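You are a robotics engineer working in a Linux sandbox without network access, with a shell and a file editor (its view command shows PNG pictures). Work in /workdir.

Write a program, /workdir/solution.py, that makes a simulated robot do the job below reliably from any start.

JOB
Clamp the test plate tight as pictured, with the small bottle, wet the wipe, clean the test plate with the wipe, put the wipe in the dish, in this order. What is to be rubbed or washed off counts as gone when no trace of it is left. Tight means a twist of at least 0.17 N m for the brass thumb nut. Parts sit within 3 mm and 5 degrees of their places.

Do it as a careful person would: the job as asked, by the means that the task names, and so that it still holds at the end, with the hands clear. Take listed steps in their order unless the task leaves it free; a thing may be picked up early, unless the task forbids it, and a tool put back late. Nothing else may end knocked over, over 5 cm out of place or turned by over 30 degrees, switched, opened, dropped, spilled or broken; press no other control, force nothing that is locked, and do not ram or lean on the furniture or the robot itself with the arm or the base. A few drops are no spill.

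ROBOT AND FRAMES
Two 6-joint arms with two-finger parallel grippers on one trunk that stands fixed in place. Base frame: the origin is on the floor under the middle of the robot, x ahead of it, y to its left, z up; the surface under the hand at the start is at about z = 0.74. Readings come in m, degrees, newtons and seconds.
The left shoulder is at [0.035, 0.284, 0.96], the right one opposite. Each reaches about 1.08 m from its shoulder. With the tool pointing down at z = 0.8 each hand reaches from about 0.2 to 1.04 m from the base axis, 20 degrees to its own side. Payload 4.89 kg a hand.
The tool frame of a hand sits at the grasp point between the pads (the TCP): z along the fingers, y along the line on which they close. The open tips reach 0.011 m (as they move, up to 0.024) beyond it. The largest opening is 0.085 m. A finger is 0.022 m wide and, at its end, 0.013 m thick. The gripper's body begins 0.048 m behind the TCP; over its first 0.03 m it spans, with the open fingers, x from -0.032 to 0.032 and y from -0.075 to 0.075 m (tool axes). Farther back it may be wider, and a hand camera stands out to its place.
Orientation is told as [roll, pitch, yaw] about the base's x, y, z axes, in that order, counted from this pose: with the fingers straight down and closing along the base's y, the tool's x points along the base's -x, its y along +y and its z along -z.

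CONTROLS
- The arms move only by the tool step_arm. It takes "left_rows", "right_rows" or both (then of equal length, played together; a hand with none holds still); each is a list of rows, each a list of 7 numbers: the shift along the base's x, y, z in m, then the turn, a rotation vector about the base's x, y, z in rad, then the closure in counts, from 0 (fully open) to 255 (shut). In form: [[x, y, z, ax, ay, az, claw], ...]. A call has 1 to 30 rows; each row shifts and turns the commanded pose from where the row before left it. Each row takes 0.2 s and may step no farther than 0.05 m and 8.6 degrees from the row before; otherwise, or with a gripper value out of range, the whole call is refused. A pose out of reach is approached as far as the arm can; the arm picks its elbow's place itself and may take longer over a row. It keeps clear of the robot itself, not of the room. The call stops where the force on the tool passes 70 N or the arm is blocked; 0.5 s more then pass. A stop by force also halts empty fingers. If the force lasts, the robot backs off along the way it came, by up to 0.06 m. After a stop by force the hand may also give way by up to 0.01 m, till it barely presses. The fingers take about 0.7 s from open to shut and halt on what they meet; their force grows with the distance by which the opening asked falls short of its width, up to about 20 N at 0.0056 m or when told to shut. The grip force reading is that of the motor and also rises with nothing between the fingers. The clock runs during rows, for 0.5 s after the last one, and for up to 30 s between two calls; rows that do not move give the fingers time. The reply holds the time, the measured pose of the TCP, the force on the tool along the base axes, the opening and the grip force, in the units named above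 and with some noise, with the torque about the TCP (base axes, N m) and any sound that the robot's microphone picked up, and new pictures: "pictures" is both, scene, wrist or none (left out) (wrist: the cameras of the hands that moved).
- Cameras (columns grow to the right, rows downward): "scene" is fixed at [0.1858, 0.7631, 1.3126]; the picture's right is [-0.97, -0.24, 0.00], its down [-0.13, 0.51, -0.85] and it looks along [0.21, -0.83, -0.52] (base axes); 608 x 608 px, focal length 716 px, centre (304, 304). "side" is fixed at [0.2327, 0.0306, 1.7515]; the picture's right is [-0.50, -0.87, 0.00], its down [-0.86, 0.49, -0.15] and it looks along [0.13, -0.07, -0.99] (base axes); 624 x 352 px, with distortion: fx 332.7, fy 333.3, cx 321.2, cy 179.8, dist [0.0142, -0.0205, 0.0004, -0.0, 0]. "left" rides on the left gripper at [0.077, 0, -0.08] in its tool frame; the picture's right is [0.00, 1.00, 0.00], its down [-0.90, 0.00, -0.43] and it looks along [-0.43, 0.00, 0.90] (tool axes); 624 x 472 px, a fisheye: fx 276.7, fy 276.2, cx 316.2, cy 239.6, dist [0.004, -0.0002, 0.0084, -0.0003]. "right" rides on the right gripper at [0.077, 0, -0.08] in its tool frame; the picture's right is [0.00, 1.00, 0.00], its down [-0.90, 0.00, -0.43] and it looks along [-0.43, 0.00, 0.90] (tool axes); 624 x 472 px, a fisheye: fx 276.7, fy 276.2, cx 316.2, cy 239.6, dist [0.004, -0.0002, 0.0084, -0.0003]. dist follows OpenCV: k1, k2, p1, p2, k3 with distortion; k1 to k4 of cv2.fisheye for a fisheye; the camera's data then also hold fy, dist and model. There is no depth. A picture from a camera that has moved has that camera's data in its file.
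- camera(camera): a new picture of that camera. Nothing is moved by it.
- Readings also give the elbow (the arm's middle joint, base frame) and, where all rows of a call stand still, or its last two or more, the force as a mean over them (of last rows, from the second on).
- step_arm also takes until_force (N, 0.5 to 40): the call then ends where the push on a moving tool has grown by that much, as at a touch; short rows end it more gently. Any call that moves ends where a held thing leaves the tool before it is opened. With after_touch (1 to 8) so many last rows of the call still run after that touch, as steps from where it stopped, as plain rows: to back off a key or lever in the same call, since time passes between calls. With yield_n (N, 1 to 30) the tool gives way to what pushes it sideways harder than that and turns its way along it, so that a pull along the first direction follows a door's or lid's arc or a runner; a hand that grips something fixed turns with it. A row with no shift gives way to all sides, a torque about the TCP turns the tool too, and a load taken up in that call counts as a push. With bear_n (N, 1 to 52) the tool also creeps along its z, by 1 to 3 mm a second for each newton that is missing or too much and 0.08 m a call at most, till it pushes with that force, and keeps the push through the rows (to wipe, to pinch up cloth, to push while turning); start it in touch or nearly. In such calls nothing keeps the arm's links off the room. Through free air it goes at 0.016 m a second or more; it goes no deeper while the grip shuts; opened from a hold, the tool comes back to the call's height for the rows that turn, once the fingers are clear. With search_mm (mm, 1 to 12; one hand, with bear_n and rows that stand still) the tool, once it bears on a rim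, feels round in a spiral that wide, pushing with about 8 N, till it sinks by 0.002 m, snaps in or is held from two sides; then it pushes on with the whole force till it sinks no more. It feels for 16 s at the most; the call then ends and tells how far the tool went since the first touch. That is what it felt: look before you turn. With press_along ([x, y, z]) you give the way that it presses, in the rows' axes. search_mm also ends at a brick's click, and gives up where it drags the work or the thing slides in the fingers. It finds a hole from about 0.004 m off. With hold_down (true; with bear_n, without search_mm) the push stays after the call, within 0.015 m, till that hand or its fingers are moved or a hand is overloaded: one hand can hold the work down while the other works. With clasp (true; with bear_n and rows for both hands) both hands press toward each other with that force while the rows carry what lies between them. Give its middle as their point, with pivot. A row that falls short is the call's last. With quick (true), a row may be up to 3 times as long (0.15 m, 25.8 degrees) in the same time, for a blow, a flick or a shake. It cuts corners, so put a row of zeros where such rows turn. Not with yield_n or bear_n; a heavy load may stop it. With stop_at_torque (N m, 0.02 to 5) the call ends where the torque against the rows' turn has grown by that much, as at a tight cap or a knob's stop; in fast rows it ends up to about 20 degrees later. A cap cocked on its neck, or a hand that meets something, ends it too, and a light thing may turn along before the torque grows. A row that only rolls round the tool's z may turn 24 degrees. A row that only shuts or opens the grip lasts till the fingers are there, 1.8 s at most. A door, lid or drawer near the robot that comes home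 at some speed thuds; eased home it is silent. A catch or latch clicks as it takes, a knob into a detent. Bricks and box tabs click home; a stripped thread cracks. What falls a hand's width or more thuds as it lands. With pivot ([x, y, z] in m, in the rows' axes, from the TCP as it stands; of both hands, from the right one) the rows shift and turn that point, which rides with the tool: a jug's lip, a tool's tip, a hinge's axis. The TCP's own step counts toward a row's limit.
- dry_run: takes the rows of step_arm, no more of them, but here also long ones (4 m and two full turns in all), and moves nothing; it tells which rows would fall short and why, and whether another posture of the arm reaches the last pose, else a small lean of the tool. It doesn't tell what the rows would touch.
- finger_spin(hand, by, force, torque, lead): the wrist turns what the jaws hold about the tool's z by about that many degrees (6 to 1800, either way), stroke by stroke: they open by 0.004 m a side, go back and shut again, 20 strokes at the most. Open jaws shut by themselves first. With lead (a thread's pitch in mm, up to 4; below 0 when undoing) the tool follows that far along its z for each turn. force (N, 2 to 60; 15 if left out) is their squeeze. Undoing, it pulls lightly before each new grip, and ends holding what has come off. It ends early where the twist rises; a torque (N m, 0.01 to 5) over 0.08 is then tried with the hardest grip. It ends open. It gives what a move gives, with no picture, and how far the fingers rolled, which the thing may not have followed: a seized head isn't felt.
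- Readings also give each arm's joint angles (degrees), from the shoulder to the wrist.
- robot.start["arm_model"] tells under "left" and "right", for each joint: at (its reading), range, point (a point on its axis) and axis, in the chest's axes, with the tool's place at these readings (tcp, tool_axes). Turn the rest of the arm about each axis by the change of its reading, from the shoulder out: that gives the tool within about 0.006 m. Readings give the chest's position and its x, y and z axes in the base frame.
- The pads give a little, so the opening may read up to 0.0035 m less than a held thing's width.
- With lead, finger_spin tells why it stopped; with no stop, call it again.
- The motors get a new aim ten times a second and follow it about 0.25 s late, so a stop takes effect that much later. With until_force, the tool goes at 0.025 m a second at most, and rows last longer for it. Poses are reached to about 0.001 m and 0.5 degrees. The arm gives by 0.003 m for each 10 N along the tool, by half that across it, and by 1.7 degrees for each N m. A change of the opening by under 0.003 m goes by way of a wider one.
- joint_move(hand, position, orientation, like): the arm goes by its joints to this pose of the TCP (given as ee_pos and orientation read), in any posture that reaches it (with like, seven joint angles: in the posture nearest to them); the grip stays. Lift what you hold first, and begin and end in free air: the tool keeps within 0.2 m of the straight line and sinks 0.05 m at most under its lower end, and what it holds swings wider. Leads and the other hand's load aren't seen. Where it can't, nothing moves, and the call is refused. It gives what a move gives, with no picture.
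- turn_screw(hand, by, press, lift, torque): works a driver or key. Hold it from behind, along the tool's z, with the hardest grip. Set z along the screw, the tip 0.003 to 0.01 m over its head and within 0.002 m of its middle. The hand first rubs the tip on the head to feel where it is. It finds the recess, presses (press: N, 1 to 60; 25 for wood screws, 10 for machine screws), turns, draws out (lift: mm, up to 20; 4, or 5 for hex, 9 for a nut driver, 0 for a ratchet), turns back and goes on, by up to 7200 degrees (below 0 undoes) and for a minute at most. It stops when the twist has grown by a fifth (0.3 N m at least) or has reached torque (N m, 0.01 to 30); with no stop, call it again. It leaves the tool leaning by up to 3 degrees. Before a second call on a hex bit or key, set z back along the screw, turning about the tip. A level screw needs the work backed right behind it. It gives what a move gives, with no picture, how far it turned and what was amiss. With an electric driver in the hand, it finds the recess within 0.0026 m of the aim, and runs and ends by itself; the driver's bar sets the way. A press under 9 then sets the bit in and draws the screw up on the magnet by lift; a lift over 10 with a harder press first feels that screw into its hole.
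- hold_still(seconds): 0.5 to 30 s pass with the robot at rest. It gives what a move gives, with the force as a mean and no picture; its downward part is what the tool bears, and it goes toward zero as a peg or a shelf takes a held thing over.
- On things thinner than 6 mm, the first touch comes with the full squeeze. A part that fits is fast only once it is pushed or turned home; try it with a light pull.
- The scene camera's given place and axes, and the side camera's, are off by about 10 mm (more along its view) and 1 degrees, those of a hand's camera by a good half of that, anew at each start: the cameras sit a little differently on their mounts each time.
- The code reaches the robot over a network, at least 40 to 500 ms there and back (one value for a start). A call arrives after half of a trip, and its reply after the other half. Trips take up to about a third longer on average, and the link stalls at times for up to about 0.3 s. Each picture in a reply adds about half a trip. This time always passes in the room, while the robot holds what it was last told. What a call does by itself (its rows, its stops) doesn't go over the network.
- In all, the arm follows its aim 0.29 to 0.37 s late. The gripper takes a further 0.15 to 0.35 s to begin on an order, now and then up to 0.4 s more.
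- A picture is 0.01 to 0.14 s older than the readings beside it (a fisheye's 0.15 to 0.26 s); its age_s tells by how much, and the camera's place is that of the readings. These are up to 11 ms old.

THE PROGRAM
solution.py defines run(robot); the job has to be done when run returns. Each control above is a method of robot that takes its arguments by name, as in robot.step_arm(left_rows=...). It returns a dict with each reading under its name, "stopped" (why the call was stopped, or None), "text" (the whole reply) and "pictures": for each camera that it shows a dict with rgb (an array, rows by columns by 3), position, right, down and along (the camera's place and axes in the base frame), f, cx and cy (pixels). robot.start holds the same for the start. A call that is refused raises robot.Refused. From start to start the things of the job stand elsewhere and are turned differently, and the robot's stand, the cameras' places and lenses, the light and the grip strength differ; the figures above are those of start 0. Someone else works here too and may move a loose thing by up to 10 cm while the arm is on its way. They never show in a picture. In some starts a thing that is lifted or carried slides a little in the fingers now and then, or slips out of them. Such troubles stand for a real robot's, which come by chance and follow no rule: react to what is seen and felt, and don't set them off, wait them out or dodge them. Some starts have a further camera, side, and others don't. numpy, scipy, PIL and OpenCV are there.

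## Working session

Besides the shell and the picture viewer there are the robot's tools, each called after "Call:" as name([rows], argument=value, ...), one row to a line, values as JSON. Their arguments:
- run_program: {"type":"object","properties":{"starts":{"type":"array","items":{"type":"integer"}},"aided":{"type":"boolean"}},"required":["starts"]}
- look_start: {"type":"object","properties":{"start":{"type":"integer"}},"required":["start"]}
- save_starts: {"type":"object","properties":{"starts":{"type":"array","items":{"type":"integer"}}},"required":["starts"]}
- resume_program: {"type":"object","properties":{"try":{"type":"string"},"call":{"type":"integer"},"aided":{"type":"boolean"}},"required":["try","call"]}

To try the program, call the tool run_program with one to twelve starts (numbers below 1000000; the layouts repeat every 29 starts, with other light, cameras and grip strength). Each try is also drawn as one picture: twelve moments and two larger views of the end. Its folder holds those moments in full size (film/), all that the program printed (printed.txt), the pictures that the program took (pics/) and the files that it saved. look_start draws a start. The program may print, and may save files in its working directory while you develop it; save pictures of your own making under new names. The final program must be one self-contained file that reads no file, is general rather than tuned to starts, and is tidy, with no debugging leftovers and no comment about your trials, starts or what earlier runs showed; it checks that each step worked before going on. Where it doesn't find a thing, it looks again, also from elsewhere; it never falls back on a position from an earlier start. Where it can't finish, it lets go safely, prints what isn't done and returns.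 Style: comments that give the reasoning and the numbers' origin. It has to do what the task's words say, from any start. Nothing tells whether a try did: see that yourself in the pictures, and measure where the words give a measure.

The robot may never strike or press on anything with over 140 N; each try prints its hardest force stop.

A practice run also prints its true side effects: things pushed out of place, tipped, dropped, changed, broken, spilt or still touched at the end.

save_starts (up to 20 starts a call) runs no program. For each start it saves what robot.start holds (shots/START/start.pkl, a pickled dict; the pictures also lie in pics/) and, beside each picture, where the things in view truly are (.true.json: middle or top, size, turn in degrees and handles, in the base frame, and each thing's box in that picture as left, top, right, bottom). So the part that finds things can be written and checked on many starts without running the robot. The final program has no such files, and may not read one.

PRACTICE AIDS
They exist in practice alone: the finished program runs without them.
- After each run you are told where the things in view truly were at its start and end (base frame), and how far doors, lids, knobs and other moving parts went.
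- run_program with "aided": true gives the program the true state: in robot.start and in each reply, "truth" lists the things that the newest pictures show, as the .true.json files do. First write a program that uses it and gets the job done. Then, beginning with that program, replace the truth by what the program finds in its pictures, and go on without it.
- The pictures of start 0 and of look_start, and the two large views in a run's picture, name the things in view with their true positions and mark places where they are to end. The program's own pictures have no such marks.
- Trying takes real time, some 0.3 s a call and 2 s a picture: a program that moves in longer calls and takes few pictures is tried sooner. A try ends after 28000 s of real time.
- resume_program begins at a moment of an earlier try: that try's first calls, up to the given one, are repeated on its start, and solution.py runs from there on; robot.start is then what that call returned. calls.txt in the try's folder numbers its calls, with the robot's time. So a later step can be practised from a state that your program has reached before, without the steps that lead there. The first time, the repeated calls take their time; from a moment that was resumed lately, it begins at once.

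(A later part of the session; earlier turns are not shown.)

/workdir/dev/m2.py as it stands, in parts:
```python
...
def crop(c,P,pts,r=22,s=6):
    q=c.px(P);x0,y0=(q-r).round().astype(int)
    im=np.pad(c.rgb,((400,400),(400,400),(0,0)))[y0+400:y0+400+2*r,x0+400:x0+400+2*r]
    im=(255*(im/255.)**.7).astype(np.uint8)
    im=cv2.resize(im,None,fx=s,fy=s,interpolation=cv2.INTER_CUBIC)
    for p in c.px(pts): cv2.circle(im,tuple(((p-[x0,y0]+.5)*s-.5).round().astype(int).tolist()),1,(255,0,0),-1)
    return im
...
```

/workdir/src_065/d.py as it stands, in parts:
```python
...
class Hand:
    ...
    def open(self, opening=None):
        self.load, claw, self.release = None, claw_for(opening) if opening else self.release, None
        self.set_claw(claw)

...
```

```bash
cd /workdir; sed -n 1,22p solution.py; sed -n 715,865p solution.py; sed -n 1720,2162p solution.py
```

```text
"""Clamp the test plate, wet the wipe, clean the plate and put the wipe in the dish.

The clamp base is fixed to the table.  It is the frame for the whole job and the target on
which both hand cameras are calibrated.  Loose things are found by colour in top views made
from several pictures, and measured by fitting their edges to close pictures, also in the hand.
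Lengths are in m and angles in degrees.  The sizes of things were measured on the parts; those
of the gripper come from its description.
"""
import contextlib
import copy
import itertools

import cv2
import numpy as np
from numpy.linalg import inv
from scipy import ndimage, spatial
from scipy.spatial.transform import Rotation

TABLE = 0.74


class Trouble(Exception):
                return None
        return joints


class Hand:
    """Moves one hand and keeps its readings, its camera's calibration and what it holds."""

    def __init__(self, robot, side):
        self.robot, self.side, self.arm = robot, side, Arm(robot.start, side)
        self.sign = 1 if side == "left" else -1
        self.mount, self.bias, self.tint, self.brightness, self.base = np.eye(4), np.zeros(2), None, None, None
        self.claw, self.load, self.hold, self.release, self.sounds = 0, None, None, None, ""
        self.note(robot.start)
        self.forget_aim()

    def note(self, reply):
        """Take in the readings of a reply."""
        self.reply = reply
        self.frame = frame(*reply[self.side + "_ee_pos"], *reply[self.side + "_orientation"][::-1])
        self.joints = np.radians(reply[self.side + "_joint angles"])[self.arm.used]
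        self.opening, self.grip = reply[self.side + "_opening"], reply[self.side + "_finger_force"]
        self.sounds += str(reply.get("heard", ""))
        if self.load and "left the tool" in (reply.get("stopped") or ""):
            self.load.lose(self.frame @ self.hold)
            self.load = None

    def forget_aim(self):
        # Rows count from the commanded pose, which can't be read.  The hand lands some 0.3 mm
        # and 0.15 degrees round it, so it is tracked here and corrected by a running mean.
        self.aim, self.landings = self.frame.copy(), 0

    @property
    def pose(self):
        return pose_of(self.aim)

    def view(self):
        return View(self.reply["pictures"][self.side], self, self.frame, self.opening)

    def from_here(self, poses):
        """The present pose and the given ones, with whole turns taken out of the first step."""
        turns = poses[0][3] - self.pose[3] - wrap(poses[0][3] - self.pose[3])
        return [self.pose] + [np.subtract(pose, [0, 0, 0, turns, 0]) for pose in poses]

    def steps(self, poses, shift, turn):
        frames = [self.aim] + [frame(*pose) for pose in subdivide(self.from_here(poses), shift, turn)]
        return [step_between(A, B) for A, B in itertools.pairwise(frames)]

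    def reaches(self, poses):
        """The robot's own word on a way; it also knows its trunk and the other arm."""
        for coarse in (1, 1.5, 2.5, 4):
            steps = self.steps(poses, 0.15 * coarse, 40 * coarse)
            if len(steps) <= 30:
                break
        try:
            reply = self.robot.dry_run(**{self.side + "_rows": [[*step.tolist(), self.claw] for step in steps]})
        except self.robot.Refused:
            return True  # too long to ask about; the way has passed this program's own checks
        return "fall short" not in reply["text"]

    def play(self, steps, claws=None, look=False, **options):
        """Send rows.  Tells whether they ended at a touch that was asked for."""
        claws = [self.claw] * len(steps) if claws is None else claws
        self.claw = claws[-1]
        rows = [[*map(float, step), int(claw)] for step, claw in zip(steps, claws)]
        # The arm is 0.37 s late and a picture 0.26 s old at most; two rows more let both catch up.
        rows += [[0.0] * 6 + [int(self.claw)]] * (2 if look else 0)
        while rows:
            part, rows = rows[:30], rows[30:]
            pictures = {"pictures": "wrist"} if look and not rows else {}
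            self.note(self.robot.step_arm(**{self.side + "_rows": part}, **pictures, **options))
            for row in part:
                self.aim = stepped(self.aim, row[:6])
            stopped = self.reply["stopped"] or ""
            if "as much as was asked" in stopped:
                way = np.array(part[0][:3]) / np.linalg.norm(part[0][:3])
                self.aim[:3, 3] += way * (way @ (self.frame - self.aim)[:3, 3])
                return True
            if stopped or "bear_n" in options or "out of reach" in self.reply["text"]:
                self.forget_aim()
            if stopped or "out of reach" in self.reply["text"]:
                raise Trouble(stopped or f"the {self.side} hand fell short")
        return False

    def move(self, *poses, claw=None, pace=0.045, look=False):
        """Go through the poses in straight lines, at most pace m in each row."""
        self.claw = self.claw if claw is None else claw
        steps = self.steps(poses, pace, min(8, 250 * pace)) or [np.zeros(6)]
        self.play(steps, look=look)
        # The motors ignore a change of aim under 1 mm or 0.5 degrees, so only larger ones teach anything.
        fresh = np.repeat([np.linalg.norm(steps[-1][:3]) > 0.004, np.linalg.norm(steps[-1][3:]) > 0.025], 3)
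        self.landings = np.minimum(self.landings + fresh, 6)
        self.aim = stepped(self.aim, step_between(self.aim, self.frame) * fresh / np.maximum(self.landings, 1))

    def lift(self, by, **options):
        self.move(raised(self.pose, by), **options)

    def lower(self, depth, force=2.5, pace=0.001):
        """Go straight down, gently; tells whether something was touched on the way."""
        count = max(1, int(np.ceil(depth / pace)))
        return self.play([[0, 0, -depth / count, 0, 0, 0]] * count, until_force=force)

    def set_claw(self, claw, look=False):
        self.play([np.zeros(6)], [claw], look)

    def close(self, claws):
        """Close by these counts, one in each row, and remember the opening that lets go again."""
        self.release = self.claw
        self.play(np.zeros((len(claws), 6)), claws)

    def gather(self, waist):
        """Close on cloth, with the fingertips pressed on the ground, in steps of about 10 mm.

        Bunched flat, it pushes back at this waist.  If it arches up, the fingers close on till it does.
        """
        self.release = self.claw
        for opening in [*np.linspace(self.opening, waist, int((self.opening - waist) / 0.01) + 2),
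                        *np.arange(waist - 0.004, 0.002, -0.004)]:
            # Cloth that only gives way can be reported as lost; whether it is held shows on lifting.
            with contextlib.suppress(Trouble):
                self.play(np.zeros((3, 6)), [claw_for(opening)] * 3, bear_n=4)
            if opening <= waist and self.grip > 2.2:
                break
        self.lift(0.003)

    def open(self, opening=None):
        self.load, claw, self.release = None, claw_for(opening) if opening else self.release, None
        self.set_claw(claw)

    def take(self, thing):
        """Note that the thing is between the fingers, and try it with a light pull: no part weighs over 3 N."""
        self.load, self.hold = thing, inv(self.frame) @ thing.frame
        if self.play([[0, 0, 0.002, 0, 0, 0]] * 4, until_force=6):
            self.load = None
            thing.lose(thing.frame)
            raise Trouble(f"the {thing.name} is held fast")

    def backed(self, by):
        """The pose farther back along the fingers."""
        return pose_of(self.aim @ frame(z=by))

    def balls(self, opening=None):
        """The gripper and what it holds, as balls in the hand frame."""
        balls = gripper_balls(self.opening if opening is None else opening)
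        return balls if self.load is None else np.r_[balls, carried(self.hold, self.load.balls)]


# ---------------------------------------------------------------- looking and getting about

HIGH = 0.97  # a TCP height at which the fingertips pass 30 mm over the bottle, the tallest loose thing


class Job(Pouring, Righting):
    """The steps of the job.  Each looks first at what is already done, so it can be tried again."""

    def __init__(self, robot):
        super().__init__(robot)
        self.lookouts, self.spots, self.patch, self.rubs = [], None, None, 0

    # ----- the plate and the bars

    def wedge(self):
        """How far the plate reaches under the base, and a frame on that part whose x points the way out."""
        u, v = np.mgrid[-0.1:0.101:0.002, -0.075:0.076:0.002]
        sheet, ways = place(self.plate.frame, np.stack([u, v, 0 * u], -1).reshape(-1, 3)), []
        for yaw, length, width in ((0, 0.1, 0.135), (90, 0.135, 0.1), (180, 0.1, 0.135), (270, 0.135, 0.1)):
            x, y, z = local(self.on_base(0, 0, 0, yaw), sheet).T
            under = (abs(y) < width + 0.001) & (x < length + 0.001) & (z < BASE_TOP / 2)
            if not under.any():
                return 0, None
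            ways.append((length + 0.001 - x[under].min(), self.on_base(0, 0, 0, yaw) @ frame(length, y[under].mean())))
        return min(ways, key=lambda way: way[0])

    def free_plate(self):
        """A plate that is wedged under the base can't be lifted, and its lip slips out of a pull.

        Under fingertips that press on it and draw outward it creeps, about 1 mm in each call.
        """
        plate, deepest = self.plate, np.inf
        while True:
            depth, out = self.wedge()
            if depth <= 0:
                return
            if depth > deepest:
                raise Trouble("the plate doesn't come out from under the base")
            deepest, options = depth - 0.001, []
            around = self.blocks(plate) + plate.blocks()[1:]
            for x, y, yaw in itertools.product(np.arange(0.025, 0.16, 0.01), np.arange(-0.08, 0.09, 0.01), (0, 180)):
                leg = [pose_of(out @ frame(x + more, y, tip_depth(0), yaw)) for more in (0, 0.04)]
                if np.all(abs(local(plate.frame, [pose[:3] for pose in leg])[:, :2]) < (0.087, 0.062)):
                    if self.room_at(leg, gripper_balls(0), around) > 0.004:
                        # In line with the wedged part, lest the plate turn, and far out, where it lies highest.
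                        options += [(20 * abs(y) - 3 * x + hand.arm.strain(leg[0]), hand, [leg], None)
                                    for hand in self.hands]
            legs, _ = self.choose(options)
            if legs is None:
                raise Trouble("no place to draw the plate out by")
            hand, way = self.hand, [*out[:3, 0], 0, 0, 0]
            self.travel(raised(legs[0][0], 0.012), claw=255)
            hand.lower(0.02, force=4, pace=0.002)
            # The first 9 mm take up the arm's give; the rest keeps the fingertips just sliding.
            for pace in [0.0003] + [0.0001] * min(10, int(depth / 0.001) + 2):
                hand.play([np.multiply(way, pace)] * 30, bear_n=50, hold_down=True)
            hand.lift(0.04, pace=0.01)
            # Partly out of sight, the plate matches poorly.
            self.check(plate, self.look_down(plate.frame, 0.17, [hand]), 0.05, least=0)

    def mount(self, thing, grips, seats, anchor, entry, depth, enough, opening=None):
        """Put a part on one of its seats (poses on the base), unless it is there; gives that seat's frame."""
        def endings(grip):
            return [(0, [pose_of(self.on_base(*seat) @ grip)], seat) for seat in seats]

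        self.set_right(thing)
        seat = self.on_base(*seats[0])
        if apart(thing.frame, seat) > 0.002 or abs(wrap(yaw_of(thing.frame) - yaw_of(seat), thing.period)) > 2:
            # Close to a shoulder, only a hand that leans keeps its arm off the robot; that is the last resort.
            leaners = [(3 + abs(pitch) / 30, leaning(grip, pitch), width)
                       for cost, grip, width in grips if cost == 0 for pitch in (-35, -25, -15, 15, 25, 35)]
            grip, release, _, chosen = self.plan(thing, grips + leaners, endings)
            self.pick(thing, grip, release)
            seat = self.on_base(*chosen)
            self.thread(seat, anchor, entry - chosen[2], depth, enough)
            self.let_go(seat, opening)
        return seat

    def confirm(self, thing, seat):
        """See from above that a part lies on its seat."""
        self.check(thing, self.look_down(seat, 0.13), 0.002)
        if abs(wrap(yaw_of(thing.frame) - yaw_of(seat), thing.period)) > 2:
            raise Trouble(f"the {thing.name} lies askew")

    def mount_plate(self):
        """The plate goes on first, holes over the studs and lip to the back; it is carried by the lip."""
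        self.locate(self.plate)
        self.free_plate()
        grips = [(15 * abs(x), frame(x, 0.075, 0.0275, yaw), SHEET) for x in (0, -0.02, 0.02) for yaw in (0, 180)]
        seat = self.mount(self.plate, grips, [(0, 0, BASE_TOP, -90)], (0, STUD_X, 0), STUD_TOP, 0.023, 0.012)
        self.confirm(self.plate, seat)

    def press_home(self, bar, seat, force):
        """Press on a bar's middle, feel that it lies on the plate, and see that it is in its place."""
        if self.press(seat @ frame(z=bar.size[2]), force) > 0.0025:
            bar.lose(seat)
            raise Trouble(f"the {bar.name} doesn't go down")
        self.confirm(bar, seat)

    def mount_head_bar(self):
        """A finger lands on the plate's lip when the bar is 9 mm down the studs; it is pushed the rest."""
        grips = [(15 * abs(x), frame(x, 0, 0.0295, yaw), 0.022)
                 for x in (0, -0.015, 0.015, -0.035, 0.035) for yaw in (0, 180)]
        seats = [(STUD_X, 0, PLATE_TOP, yaw) for yaw in (90, -90)]
        seat = self.mount(self.head_bar, grips, seats, (0, 0, 0), STUD_TOP, 0.012, 0.005, 0.029)
        self.press_home(self.head_bar, seat, 8)

    def mount_tail_bar(self):
        """Held 20 mm off its middle, so that the camera sees the near end; then pressed till it clicks."""
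        grips = [(40 * abs(x + 0.02), frame(yaw=yaw) @ frame(x, 0, 0.028), 0.018)
                 for x in (-0.02, -0.05, 0.02) for yaw in (0, 180)]
        seats = [(PIN_X, 0, PLATE_TOP, yaw) for yaw in (90, -90)]
        seat = self.mount(self.tail_bar, grips, seats, (0, 0, 0), PIN_TOP, 0.013, 0.006, 0.028)
        # The catches take at about 6 N.
        for force in (20, 35):
            self.press_home(self.tail_bar, seat, force)
            if any("snap" in hand.sounds for hand in self.hands):
                break
        else:
            print("Not sure: the red bar is down, but no click was heard.")
        for hand in self.hands:
            hand.sounds = ""

    def keep_tail_bar(self):
        """The red bar pops when it comes off its catches; then it is put on anew."""
        if any("pop" in hand.sounds for hand in self.hands):
            self.look_at(self.tail_bar, 0.2)
            self.mount_tail_bar()
< truncated lines 297-336 >
... nut on a stud and turn it till it is tight."""
        stud = self.on_base(STUD_X, y, NUT_SEAT)
        # One that has slipped out of the fingers may have stayed on the stud.
        for nut in self.nuts:
            if nut.hint is not None and apart(nut.hint, stud) < 0.02:
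                self.see_nut(nut, stud, self.look_down(stud, 0.08))
        for nut in self.nuts:
            self.set_right(nut)
        nut = min((nut for nut in self.nuts if apart(nut.frame, self.on_base(STUD_X, -y)) > 0.003),
                  key=lambda nut: apart(nut.frame, stud) * (1 + 4 * self.whim * self.dice.random()))
        if apart(nut.frame, self.on_base(STUD_X, y)) > 0.003:
            yaw = self.start_nut(nut, y)
        else:
            legs, _ = self.choose([(0, hand, [leg], None) for hand in self.hands
                                   for _, leg, _ in self.spins(self.on_base(STUD_X, y, NUT_SEAT), 0.036)
                                   if self.room_at(leg, gripper_balls(0.037), self.tall_blocks()[1:]) > 0.003])
            if legs is None:
                raise Trouble("no way to turn the nut")
            yaw = legs[0][0][3]
            self.over_nut(nut, self.on_base(STUD_X, y, NUT_SEAT), yaw)
        hand, stud = self.hand, self.on_base(STUD_X, y, NUT_SEAT)
        for turn in (720, 1080, 1080, 720, 720):
            # An M6 thread has a pitch of 1 mm.  0.22 N m leaves a margin over the 0.17 asked for,
            # and even a weak grip gives that much before the pads slide on the knurl.
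            before = nut.frame[2, 3] - stud[2, 3]
            hand.note(self.robot.finger_spin(hand=hand.side, by=turn, lead=1.0, force=25, torque=0.22))
            hand.forget_aim()
            hand.claw, hand.release, tight = claw_for(0.037), None, "torque asked" in (hand.reply["stopped"] or "")
            height = self.over_nut(nut, stud, yaw)
            # It has 7.4 mm to run down, and the camera tells its height to about 2 mm.
            if tight and height < 0.003:
                hand.lift(0.04)
                return
            if height > max(0.003, before - 0.0005):
                break
        raise Trouble("the nut doesn't run down")

    # ----- the wipe

    def post_lookouts(self):
        """Keep top views of the work place from two poses, with bare table where the flat wipe lies."""
        x, y = np.mgrid[-0.11:0.32:0.002, -0.29:0.25:0.002]
        self.spots, self.lookouts = place(self.base.frame, np.stack([x, y, 0 * x + 0.018], -1)), []
        places = [self.wipe.frame[:2, 3], self.on_base(*WIPE_REST)[:2, 3], self.dish.frame[:2, 3]]
        for middle, height in ((np.mean(places, 0), 0.33), (np.mean(places[1:], 0), 0.27)):
            ground, _ = self.look_down(frame(*middle, TABLE), height, [self.hand]).colours(self.spots)
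            ground[np.all(abs(local(self.wipe.frame, self.spots)[..., :2]) < 0.052, -1)] = 1
            self.lookouts.append((self.hand, self.hand.pose, ground))

    def see_wipe(self):
        """Once pinched, the wipe has no edges to fit; it is then found as a change in a lookout's view."""
        wipe = self.wipe
        if wipe in self.things:
            return self.locate(wipe)
        near = (wipe.hint if wipe.frame is None else wipe.frame)[:3, 3]
        for hand, pose, ground in self.lookouts:
            self.use(hand)
            self.travel(pose, claw=0, look=True)
            view = self.last_view()
            rgb, seen = view.colours(self.spots)
            patches = cloth_patches(rgb, ground, seen)
            if patches:
                patch = min(patches, key=lambda p: np.linalg.norm(self.spots[p].mean(0) - near) - 1e-4 * p.sum())
                elsewhere = ~ndimage.binary_dilation(patch, iterations=12)
                ground[elsewhere], self.patch = rgb[elsewhere], self.spots[patch]
                if np.any(abs(local(self.base.frame, self.patch.mean(0))[:2]) > self.base.size[:2] / 2):
                    # Off the base it lies 14 mm under the spots, farther along the camera's rays.
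                    rays = self.patch - view.camera[:3, 3]
                    self.patch = self.patch - 0.014 * rays / rays[:, 2:]
                wipe.frame = frame(*self.patch.mean(0)[:2], TABLE, yaw_of(self.base.frame))
                return
        raise Trouble("the wipe is not to be seen")

    def wipe_grips(self):
        """Grips on the pinched wipe: across its waist, and as low as what lies under it allows."""
        grips, (slab, *upright) = [], self.blocks(self.plate) + self.plate.blocks()[1:]
        for yaw, x, spare in itertools.product(range(10, 360, 20), (0, -0.018, 0.018), (0.008, 0)):
            u, v, _ = local(self.wipe.frame @ frame(yaw=yaw), self.patch).T
            if (abs(u - x) < 0.014).sum() > 50:
                low, high = np.percentile(v[abs(u - x) < 0.014], (1, 99))
                width, grip = np.clip(high - low + spare, 0.03, 0.073), frame(yaw=yaw) @ frame(x, (low + high) / 2)
                closing = np.concatenate([carried(self.wipe.frame @ grip @ frame(z=tip_depth(o)), gripper_balls(o))
                                          for o in np.linspace(0, width + 0.012, 5)])
                levels = (z for z in (0, PLATE_TOP) if gap(closing + [0, 0, z, 0], [slab]) > -0.002
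                          and gap(closing + [0, 0, z, 0], upright) > 0.003)
                # A fingertip that lands on the cloth slides over it, so the wipe has to fit in.
                cost = 20 * (high - low + abs(x)) + 3 * (high - low > 0.072) - 50 * spare
                grips += [(cost + 100 * z, grip @ frame(z=z + tip_depth(width + 0.012)), width)
                          for z in itertools.islice(levels, 1)]
        return grips

    def take_wipe(self, goal, aligned=False):
        """Gather the wipe from its edges and lift it, with a grip that also fits at the goal frame.

        It doesn't fold up, so only the last 4 mm of the pads hold it.  That bears a straight
        move, but it works loose as the hand turns; so the hand keeps its yaw all the way.  If
        aligned, that had best be the goal's.
        """
        wipe, flat, blocks = self.wipe, self.wipe in self.things, self.blocks(self.wipe, self.bottle)

        def endings(grip):
            pick = pose_of(wipe.frame @ grip)
            put = np.r_[goal[:3, 3] + [0, 0, 0.024], pick[3:]]
            cost = 2 * cramped(self.room_at([raised(put, 0.012)], gripper_balls(0.045), blocks))
            cost += aligned * abs(wrap(pick[3] - yaw_of(goal), 180)) / 45
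            return [(cost, [at_height(pick, HIGH), at_height(put, HIGH), put], None)]

        grips = [(0, frame(z=tip_depth(0.085) + 0.001, yaw=yaw), 0.079) for yaw in range(0, 360, 90)]
        grip, opening, _, _ = self.plan(wipe, grips if flat else self.wipe_grips(), endings)
        hand = self.hand
        if flat:
            self.post_lookouts()
            self.approach(wipe, grip, opening)
            self.things.remove(wipe)
        self.travel(raised(pose_of(wipe.frame @ grip), 0.016), claw=claw_for(opening))
        hand.lower(0.025, force=2)
        if hand.frame[2, 3] > (wipe.frame @ grip)[2, 3] + 0.007:
            raise Trouble("the fingers met something beside the wipe")
        hand.gather(0.022 if flat else 0.019)
        wipe.frame = frame(*place(hand.frame, [0, 0, -tip_depth(0)]), yaw_of(hand.frame))
        hand.take(wipe)
        hand.lift(0.02, pace=0.008)
        # The gathered cloth pushes back with 2 to 6 N; empty fingers read under 0.6.
        if hand.grip < 0.8:
            hand.open()
            raise Trouble("the fingers have missed the wipe")

    def drop_wipe(self, goal, onto=None):
        """Lower the fingertips to the ground at the goal frame and let the wipe go; onto is checked first."""
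        hand = self.hand
        self.travel(np.r_[goal[:3, 3] + [0, 0, 0.055], hand.pose[3:]], pace=0.02, look=bool(onto))
        if onto:
            self.check(onto, self.last_view())
        hand.lower(0.04, force=2)
        hand.lift(0.0015)
        self.wipe.frame = goal
        hand.open(0.05)
        # An arched wipe stays sprung between the fingers till they are wider than it is, and
        # for that there is room only above the bars and the dish's rim.
        hand.lift(0.017, pace=0.008)
        hand.open(0.085)
        hand.lift(0.03, pace=0.01)

    def between_bars(self):
        x, y, _ = local(self.base.frame, self.wipe.frame[:3, 3])
        return self.wipe not in self.things and abs(x - WIPE_REST[0]) < 0.024 and abs(y) < 0.12

    def smear(self):
        """How much darker than the plate round it the darkest part of the smear is, as a logarithm.

        In the blue channel the print all but vanishes.  The light is fitted to a rim round the smear.
        """
        view = self.look_down(self.on_base(0, -0.01, PLATE_TOP), 0.14)
        u, v = np.mgrid[-0.038:0.066:0.001, -0.034:0.035:0.001]
        spots = place(self.on_base(0, 0, PLATE_TOP, -90), np.stack([u, v, 0 * u], -1))
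        rgb, seen = view.colours(spots)
        # The wipe and its shadow are left out.
        seen &= spatial.KDTree(self.patch[:, :2]).query(spots[..., :2])[0] > 0.015
        shade = np.log(ndimage.gaussian_filter(rgb[..., 2], 2) + 0.01)
        terms, rim = np.stack([u ** 0, u, v, u * u, u * v, v * v], -1), (abs(u - 0.01) > 0.043) | (abs(v) > 0.029)
        if seen[~rim].mean() < 0.8:
            return np.inf
        dark = np.zeros_like(shade)
        for _ in range(3):
            plain = rim & seen & (dark < 0.08)
            dark = terms @ np.linalg.lstsq(terms[plain], shade[plain], rcond=None)[0] - shade
        return np.percentile(dark[seen & ~rim], 99)

    def slide_wipe(self, ground, start, strokes, force):
        """Press the shut fingertips on the wipe and take it along.

        The start and the strokes, each a list of spots, are given as x and y in the ground frame.
        """
        spots = [start, *itertools.chain(*strokes)]
        ways = [[pose_of(ground @ frame(*spot, tip_depth(0), yaw)) for spot in spots] for yaw in (90, -90)]
        legs, _ = self.choose([(hand.arm.strain(leg[0]), hand, [leg], None) for leg in ways for hand in self.hands
                               if self.room_at(leg, gripper_balls(0), self.tall_blocks()[1:]) > 0.003])
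        if legs is None:
            raise Trouble("no way to slide the wipe")
        hand = self.hand
        self.travel(raised(legs[0][0], 0.03), claw=255)
        hand.lower(0.035, force=2, pace=0.002)
        for stroke in strokes:
            way = [np.r_[place(ground, [*spot, 0])[:2], hand.pose[2:]] for spot in stroke]
            hand.play([np.zeros(6)] * 2 + hand.steps(way, 0.014, 5), bear_n=force)
        hand.lift(0.04, pace=0.01)
        self.wipe.frame = ground @ frame(*spots[-1])

    def nudge_wipe(self, hollow):
        """Slide a wipe that leans on a bar or a wall to the middle of the hollow, if enough of it lies there."""
        offset, room = local(hollow, self.wipe.frame[:3, 3])[:2], np.array([0.028, 0.024])
        start = np.clip(offset, -room, room)
        if self.wipe in self.things or np.hypot(*(offset - start)) > 0.025:
            return False
        self.slide_wipe(hollow, start, [[np.clip(start - offset, -room, room)]], 3)
        return True

    def rub(self):
        """Push the wipe to and fro over the plate; held between the fingers, it wouldn't touch it."""
        # The smear is 0.045 m wide and the fingertips cover 0.026 m, hence three lanes.
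        lanes = [[(x, 0.06), (x, -0.066), (x, 0.06)] for x in (0.011, -0.002, -0.015)]
        start = local(self.base.frame, self.wipe.frame[:3, 3])[:2]
        self.slide_wipe(self.on_base(0, 0, PLATE_TOP), start, [*lanes[:2], lanes[2] + [WIPE_REST]], 8)

    def lay_wipe(self):
        """Lay the wipe on the plate with its waist along the bars, which leaves room to take it again."""
        goal = self.on_base(*WIPE_REST, PLATE_TOP)
        y = np.clip(local(self.base.frame, self.wipe.frame[:3, 3])[1], -0.09, WIPE_REST[1])
        if not self.nudge_wipe(self.on_base(WIPE_REST[0], y, PLATE_TOP)):
            self.take_wipe(goal, aligned=True)
            self.drop_wipe(goal)
        self.see_wipe()
        if not self.between_bars():
            raise Trouble("the wipe is not on the plate")

    def clean_plate(self):
        """Rub till no smear is seen, and once more for what is too faint to see."""
        self.see_wipe()
        clean = 0
        while clean < 2:
            if self.rubs == 6:
                print("Not sure: a trace of the smear may be left.")
                return
            if not self.between_bars():
                self.lay_wipe()
            self.rub()
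            self.rubs += 1
            self.see_wipe()
            # The smear reads about 0.35, the clean plate 0.03 to 0.07.
            clean = clean + 1 if self.smear() < 0.1 else 0

    def in_dish(self):
        self.look_at(self.dish, 0.2)
        self.see_wipe()
        return np.all(abs(local(self.dish.frame, self.wipe.frame[:3, 3])[:2]) < (0.022, 0.018))

    def stow_wipe(self):
        """Lay the wipe in the middle of the dish."""
        if not self.in_dish():
            if not self.nudge_wipe(self.dish.frame):
                self.take_wipe(self.dish.frame)
                self.drop_wipe(self.dish.frame, onto=self.dish)
            if not self.in_dish():
                raise Trouble("the wipe is not in the dish")

    # ----- seeing it through

    def persist(self, step, attempts=10):
        """Do a step; after a trouble clear up, look anew and try another way.  Tells whether it got done."""
        for attempt in range(attempts):
            self.whim = min(0.25 * attempt, 1.25)
            try:
                if attempt:
                    self.recover()
                step()
                return True
            except Exception as trouble:  # whatever it is, the hand must not be left holding something
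                print("Trouble:", trouble)
        return False


def run(robot):
    """The order of clamping is that of the leaflet: plate, silver bar, nuts tight, red bar till it clicks."""
    job = Job(robot)
    steps = {"find the things": job.get_acquainted,
             "put the plate on the studs": job.mount_plate,
             "put the silver bar on": job.mount_head_bar,
             "tighten the left nut": lambda: job.fasten(STUD_Y),
             "tighten the right nut": lambda: job.fasten(-STUD_Y),
             "click the red bar on": job.mount_tail_bar,
             "wet the wipe": job.wet_wipe,
             "clean the plate": job.clean_plate,
             "put the wipe in the dish": job.stow_wipe,
             "see that the red bar still holds": job.keep_tail_bar}
    left = list(itertools.dropwhile(lambda name: job.persist(steps[name]), steps))
    job.persist(job.recover)
    if not job.persist(job.return_bottle):
        left.append("put the bottle back")
    job.persist(job.park)
    print("Not done: " + "; ".join(left) if left else "Done.")
```

```bash
cd /workdir; cat > dev/endpics.py <<'E'
import sys,glob
from PIL import Image, ImageDraw
out=[]
for d in sorted(glob.glob(f'/workdir/runs/{sys.argv[1]}_*')):
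    P=[p for p in sorted(glob.glob(d+'/pics/*.png')) if '/000_' not in p]
    im=Image.open(P[-int(sys.argv[2])]).convert('RGB').resize((468,354)); ImageDraw.Draw(im).text((3,3),d[-3:]+' '+P[-int(sys.argv[2])][-14:],fill=(255,255,0)); out.append(im)
W=Image.new('RGB',(468*4,354*((len(out)+3)//4)))
for i,im in enumerate(out): W.paste(im,(468*(i%4),354*(i//4)))
W.save('/workdir/pics/m.png')
E
python3 dev/endpics.py 065 1
```

```text
(no output)
```

View /workdir/pics/m.png

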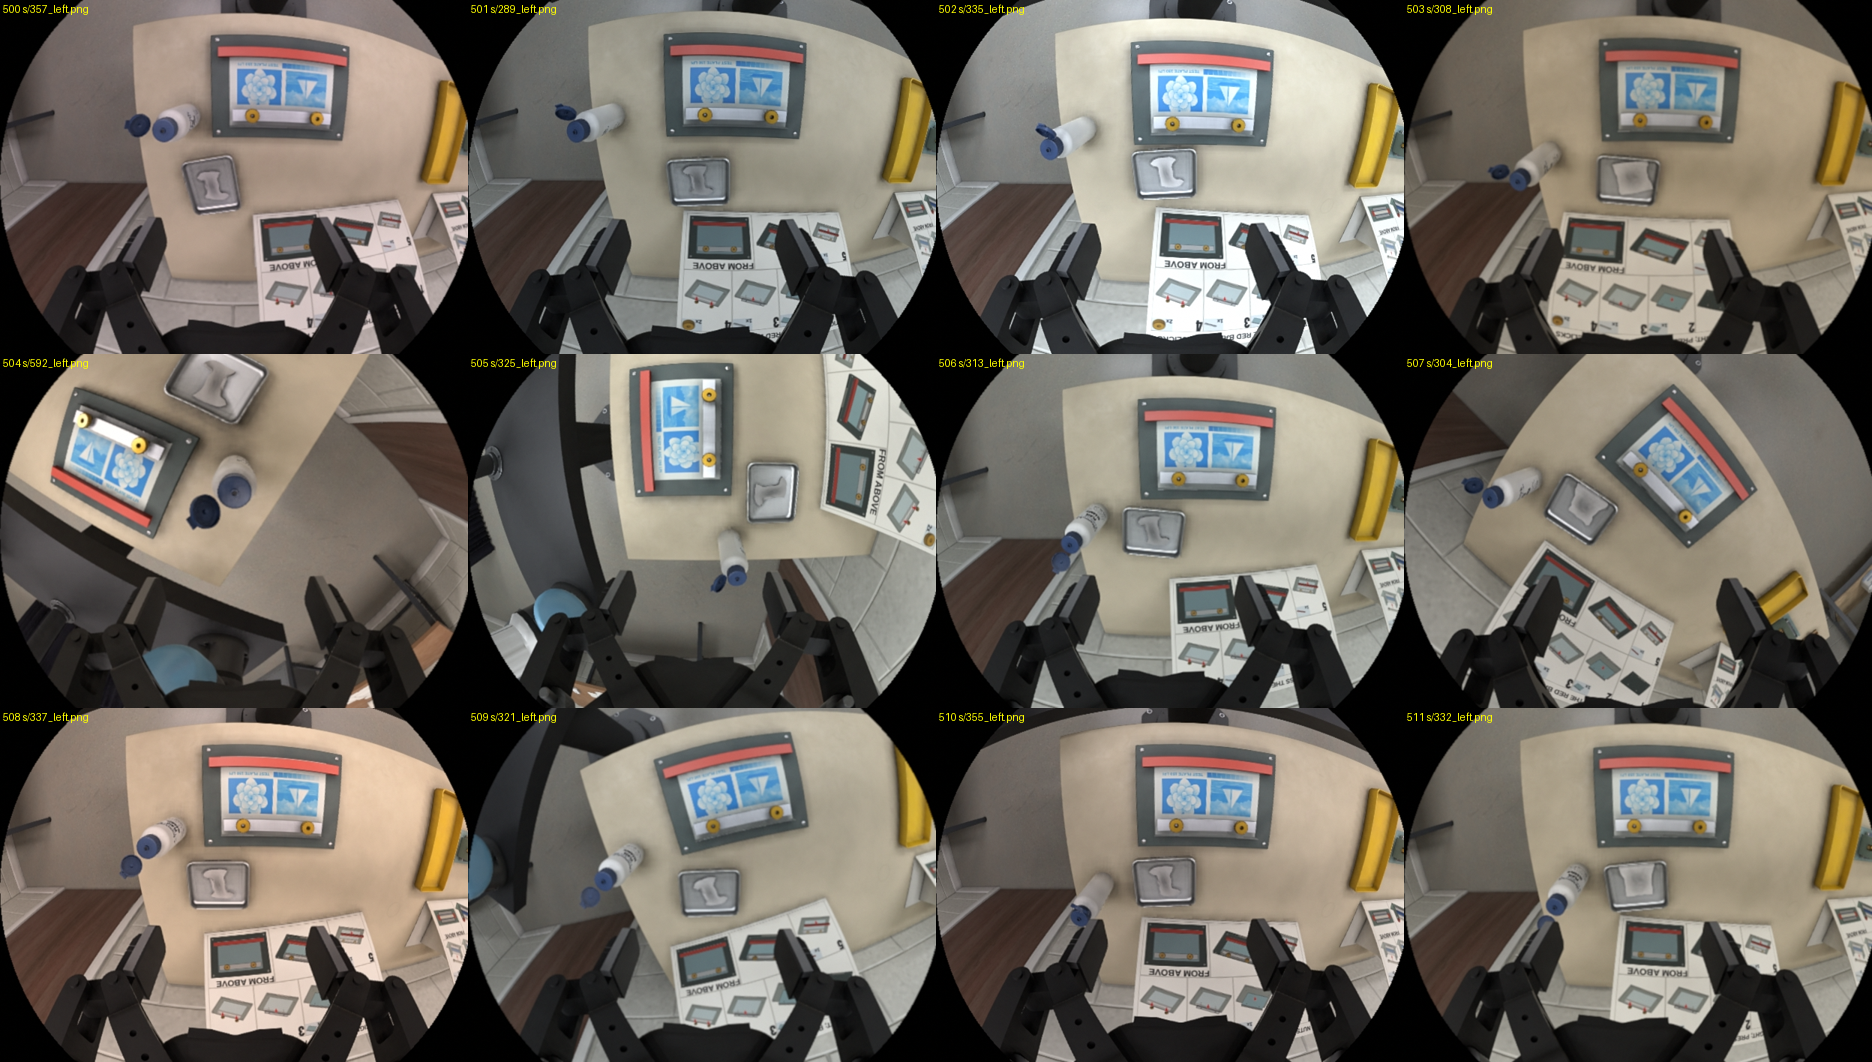

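```bash
cd /workdir; cat > dev/closeups.py <<'E'
import sys,glob,json,numpy as np,cv2
from PIL import Image, ImageDraw
out=[]
for d in sorted(glob.glob(f'/workdir/runs/{sys.argv[1]}_*')):
    P=[p for p in sorted(glob.glob(d+'/pics/*.png')) if '/000_' not in p]
    best=None
    # last picture in which the blue print is large
    for p in P[::-1][:22]:
        a=np.array(Image.open(p).convert('RGB')).astype(float)
        m=(a[...,2]>a[...,0]+45)&(a[...,1]>a[...,0]+20)&(a[...,2]>140)
        m[:, :120]=0; m[:,-120:]=0; m[:60]=0
        n=m.sum()
        if best is None or n>best[0]*1.25: best=(n,p,m,a)
        if n>5500: best=(n,p,m,a); break
    n,p,m,a=best; ys,xs=np.nonzero(m); cy,cx=int(np.median(ys)),int(np.median(xs))
    im=Image.open(p).convert('RGB').crop((cx-130,cy-110,cx+130,cy+110)).resize((468,396),Image.LANCZOS); ImageDraw.Draw(im).text((3,3),d[-3:]+' '+p.split('/')[-1]+f' of {P[-1].split("/")[-1]}',fill=(255,255,0)); out.append(im)
W=Image.new('RGB',(468*4,396*((len(out)+3)//4)))
for i,im in enumerate(out): W.paste(im,(468*(i%4),396*(i//4)))
W.save('/workdir/pics/m.png')
E
python3 dev/closeups.py 065; cat dev/pp.py
```

```text
import glob,sys
from PIL import Image
import numpy as np
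# pp.py run n n n ... : montage of the program's pictures by their number
P=[p for p in sorted(glob.glob(f'/workdir/runs/{sys.argv[1]}/pics/*.png')) if '/000_' not in p]
I=[np.array(Image.open(P[int(i)-1]).convert('RGB')) for i in sys.argv[2:]]
n=2 if len(I) in (2,4) else min(3,len(I))
while len(I)%n: I.append(0*I[0])
Image.fromarray(np.vstack([np.hstack(I[i:i+n]) for i in range(0,len(I),n)])).save('/workdir/pics/m.png')
```

View /workdir/pics/m.png

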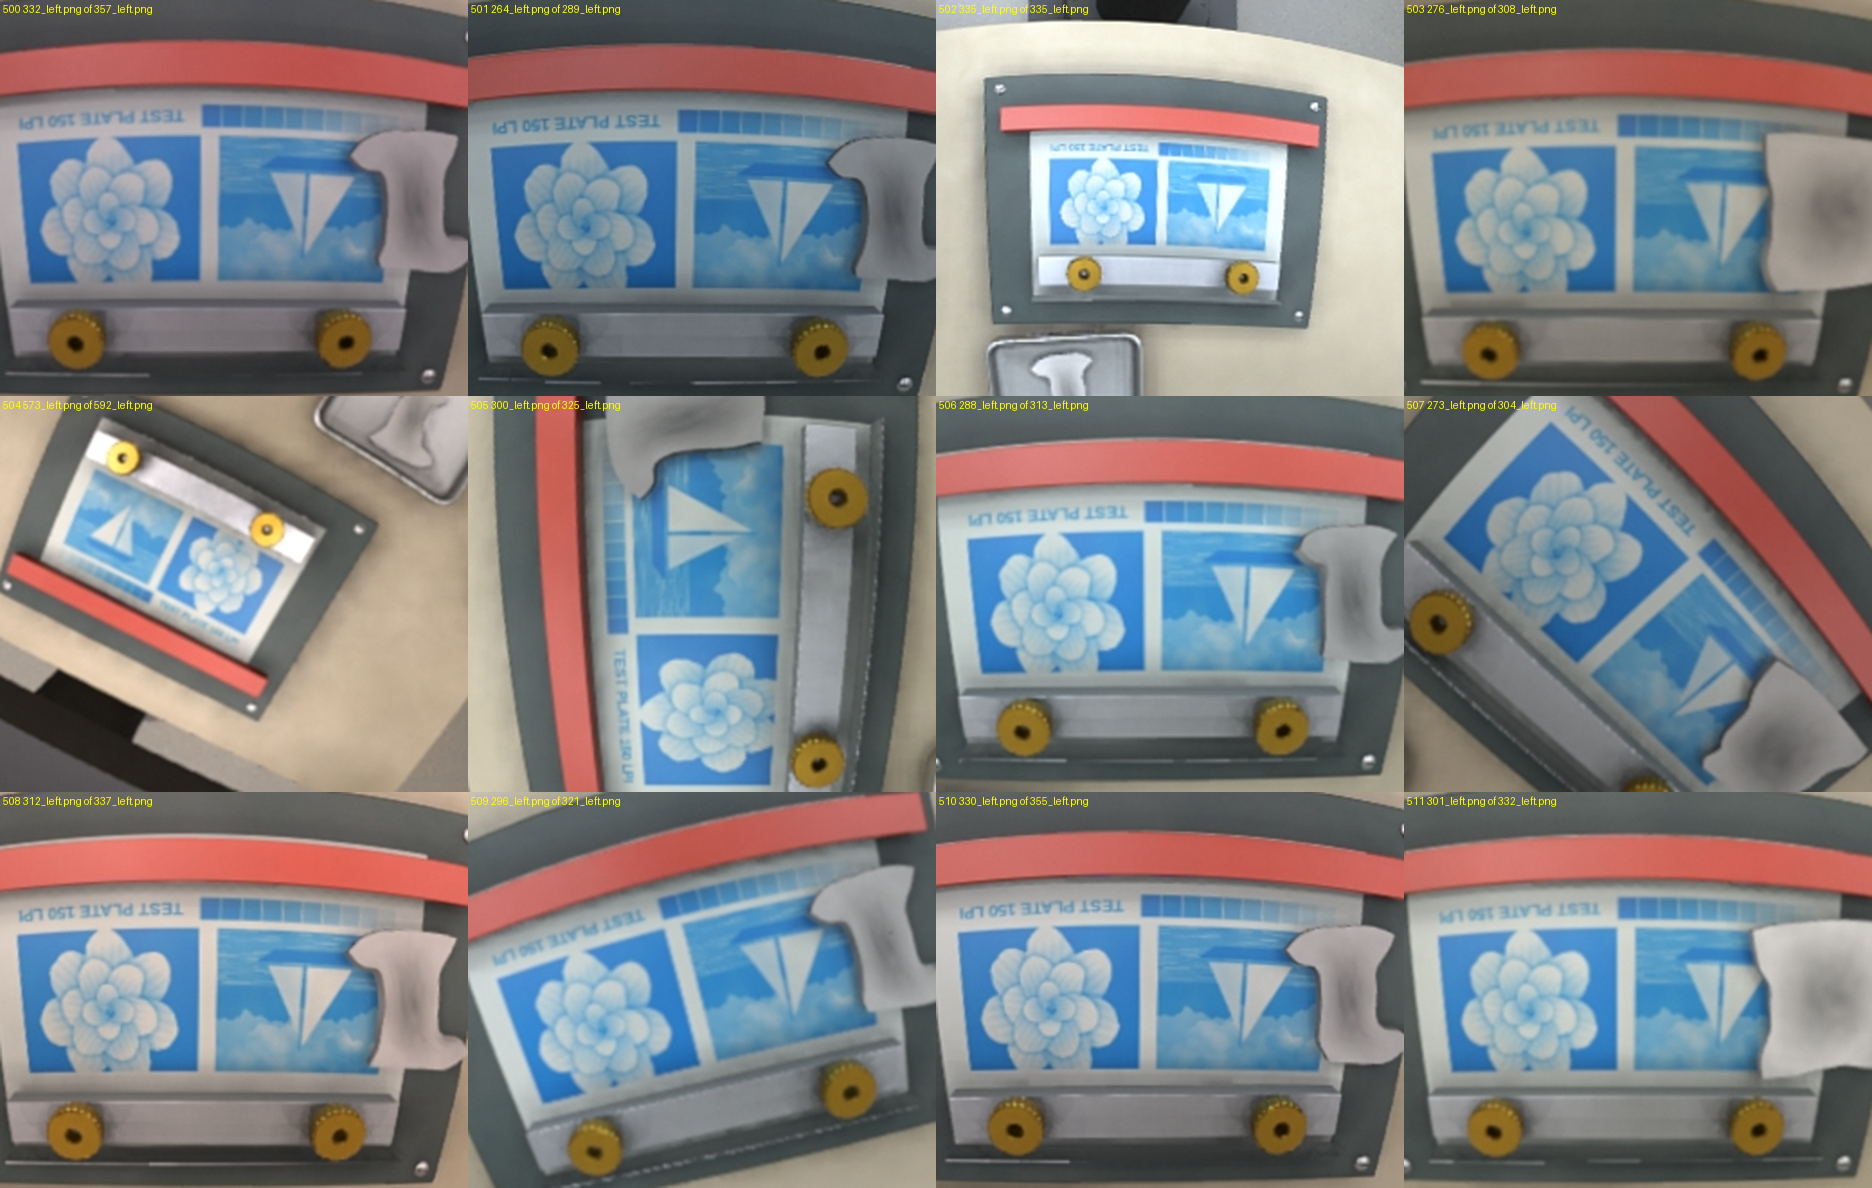

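```bash
cd /workdir; cat > dev/mm.py <<'E'
import glob,sys
from PIL import Image, ImageDraw
# mm.py run from to : montage of pictures whose file numbers lie in the range
P=[p for p in sorted(glob.glob(f'/workdir/runs/{sys.argv[1]}/pics/*.png')) if int(sys.argv[2])<=int(p.split('/')[-1][:3])<=int(sys.argv[3])]
out=[]
for p in P:
    im=Image.open(p).convert('RGB').resize((468,354)); ImageDraw.Draw(im).text((3,3),p.split('/')[-1],fill=(255,255,0)); out.append(im)
W=Image.new('RGB',(468*4,354*((len(out)+3)//4)))
for i,im in enumerate(out): W.paste(im,(468*(i%4),354*(i//4)))
W.save('/workdir/pics/'+(sys.argv[4] if len(sys.argv)>4 else 'm')+'.png')
E
python3 dev/mm.py 065_start510 33 112 m; python3 dev/mm.py 065_start510 162 200 m2; cat runs/065_start511/printed.txt; sed -n 150,172p runs/065_start510/calls.txt | tr '\n' ';'; echo; sed -n 150,300p runs/065_start511/calls.txt | tr '\n' ';'; ls runs/065_start511/pics/*.png | xargs -n1 basename | tr '\n' ' '
```

```text
Trouble: stopped in row 5 (left hand): the held thing left the tool; the commanded pose is now the measured one
Done.
150 595.1 s step_arm;151 596.2 s dry_run;152 599.6 s step_arm;153 600.5 s dry_run;154 604.8 s step_arm;155 620.4 s dry_run;156 627.5 s step_arm;157 630.2 s step_arm;158 631.8 s step_arm;159 632.9 s step_arm;160 635.5 s step_arm;161 636.8 s step_arm;162 638.3 s step_arm;163 640.1 s step_arm;164 647.2 s step_arm;165 649.2 s step_arm;166 650.4 s step_arm;167 651.6 s step_arm;168 652.7 s step_arm;169 653.9 s step_arm;170 655.7 s step_arm;171 699.6 s finger_spin;172 706.0 s step_arm;
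150 673.4 s step_arm;151 674.3 s step_arm;152 675.5 s dry_run;153 680.5 s step_arm;154 682.1 s step_arm;155 683.2 s step_arm;156 685.7 s step_arm;157 687.0 s step_arm;158 688.5 s step_arm;159 690.2 s step_arm;160 695.4 s step_arm;161 696.7 s step_arm;162 697.8 s step_arm;163 698.9 s step_arm;164 703.0 s step_arm;165 704.7 s step_arm;166 706.2 s step_arm;167 706.4 s dry_run;168 707.9 s step_arm;169 712.7 s step_arm;170 715.4 s step_arm;171 716.3 s step_arm;172 717.2 s step_arm;173 718.1 s dry_run;174 719.6 s step_arm;175 720.4 s dry_run;176 723.1 s step_arm;177 724.1 s dry_run;178 726.5 s step_arm;179 727.4 s dry_run;180 729.8 s step_arm;181 749.7 s step_arm;182 749.8 s dry_run;183 755.2 s step_arm;184 757.2 s step_arm;185 759.3 s step_arm;186 760.6 s step_arm;187 762.6 s step_arm;188 764.3 s step_arm;189 765.6 s step_arm;190 766.9 s step_arm;191 768.2 s step_arm;192 769.5 s step_arm;193 771.0 s step_arm;194 772.3 s step_arm;195 775.5 s step_arm;196 780.9 s step_arm;197 782.2 s step_arm;198 783.5 s step_arm;199 788.9 s step_arm;200 790.8 s step_arm;201 793.4 s step_arm;202 794.9 s step_arm;203 797.0 s step_arm;204 797.8 s dry_run;205 801.2 s step_arm;206 805.9 s step_arm;207 806.0 s dry_run;208 811.2 s step_arm;209 812.1 s dry_run;210 812.7 s dry_run;211 815.0 s step_arm;212 815.7 s dry_run;213 817.4 s step_arm;214 820.7 s step_arm;215 822.4 s step_arm;216 823.4 s step_arm;217 827.9 s step_arm;218 829.2 s step_arm;219 831.6 s step_arm;220 833.9 s step_arm;221 836.2 s step_arm;222 838.0 s step_arm;223 839.7 s step_arm;224 841.4 s step_arm;225 843.3 s step_arm;226 845.0 s step_arm;227 846.7 s step_arm;228 848.4 s step_arm;229 850.1 s step_arm;230 851.0 s step_arm;231 852.5 s step_arm;232 853.8 s step_arm;233 858.5 s step_arm;234 865.2 s step_arm;235 866.3 s step_arm;236 867.2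 s step_arm;237 868.7 s step_arm;238 870.0 s step_arm;239 871.6 s step_arm;240 872.9 s step_arm;241 875.9 s step_arm;242 876.3 s dry_run;243 880.3 s step_arm;244 884.2 s step_arm;245 889.7 s step_arm;246 894.7 s step_arm;247 900.2 s step_arm;248 901.7 s step_arm;249 903.3 s step_arm;250 907.8 s step_arm;251 908.8 s dry_run;252 910.9 s step_arm;253 911.3 s dry_run;254 915.7 s step_arm;255 919.7 s step_arm;256 925.0 s step_arm;257 929.9 s step_arm;258 935.5 s step_arm;259 937.0 s step_arm;260 938.5 s step_arm;261 943.3 s step_arm;262 945.2 s dry_run;263 947.4 s step_arm;264 948.6 s dry_run;265 951.4 s step_arm;266 953.8 s step_arm;267 955.7 s dry_run;268 958.4 s step_arm;269 962.7 s step_arm;270 964.0 s step_arm;271 966.4 s step_arm;272 968.1 s step_arm;273 969.8 s step_arm;274 971.7 s step_arm;275 973.4 s step_arm;276 975.1 s step_arm;277 977.5 s step_arm;278 979.2 s step_arm;279 980.9 s step_arm;280 982.6 s step_arm;281 984.5 s step_arm;282 986.0 s step_arm;283 987.3 s step_arm;284 991.7 s step_arm;285 999.0 s step_arm;286 999.9 s step_arm;287 1001.4 s step_arm;288 1002.8 s step_arm;289 1004.3 s step_arm;290 1005.6 s step_arm;291 1006.3 s dry_run;292 1008.0 s step_arm;293 1010.5 s step_arm;294 1014.7 s step_arm;000_left.png 000_right.png 000_scene.png 000_side.png 001_right.png 002_left.png 006_right.png 009_right.png 011_right.png 014_right.png 016_right.png 019_right.png 021_right.png 024_right.png 028_left.png 030_left.png 033_left.png 035_left.png 038_left.png 040_left.png 043_left.png 046_left.png 049_left.png 050_left.png 057_left.png 063_left.png 065_left.png 068_left.png 071_left.png 072_left.png 078_left.png 079_left.png 083_left.png 096_left.png 100_left.png 101_left.png 107_left.png 108_left.png 123_left.png 127_left.png 128_left.png 133_left.png 134_left.png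 142_left.png 146_left.png 150_left.png 154_left.png 155_left.png 160_left.png 163_left.png 167_left.png 173_left.png 177_left.png 181_left.png 185_left.png 186_left.png 191_left.png 192_left.png 207_left.png 209_left.png 211_left.png 213_left.png 217_right.png 229_right.png 240_right.png 243_left.png 246_left.png 248_left.png 249_left.png 250_left.png 277_left.png 287_left.png 289_left.png 299_left.png 301_left.png 303_left.png 304_left.png 323_left.png 331_left.png 332_left.png 
```

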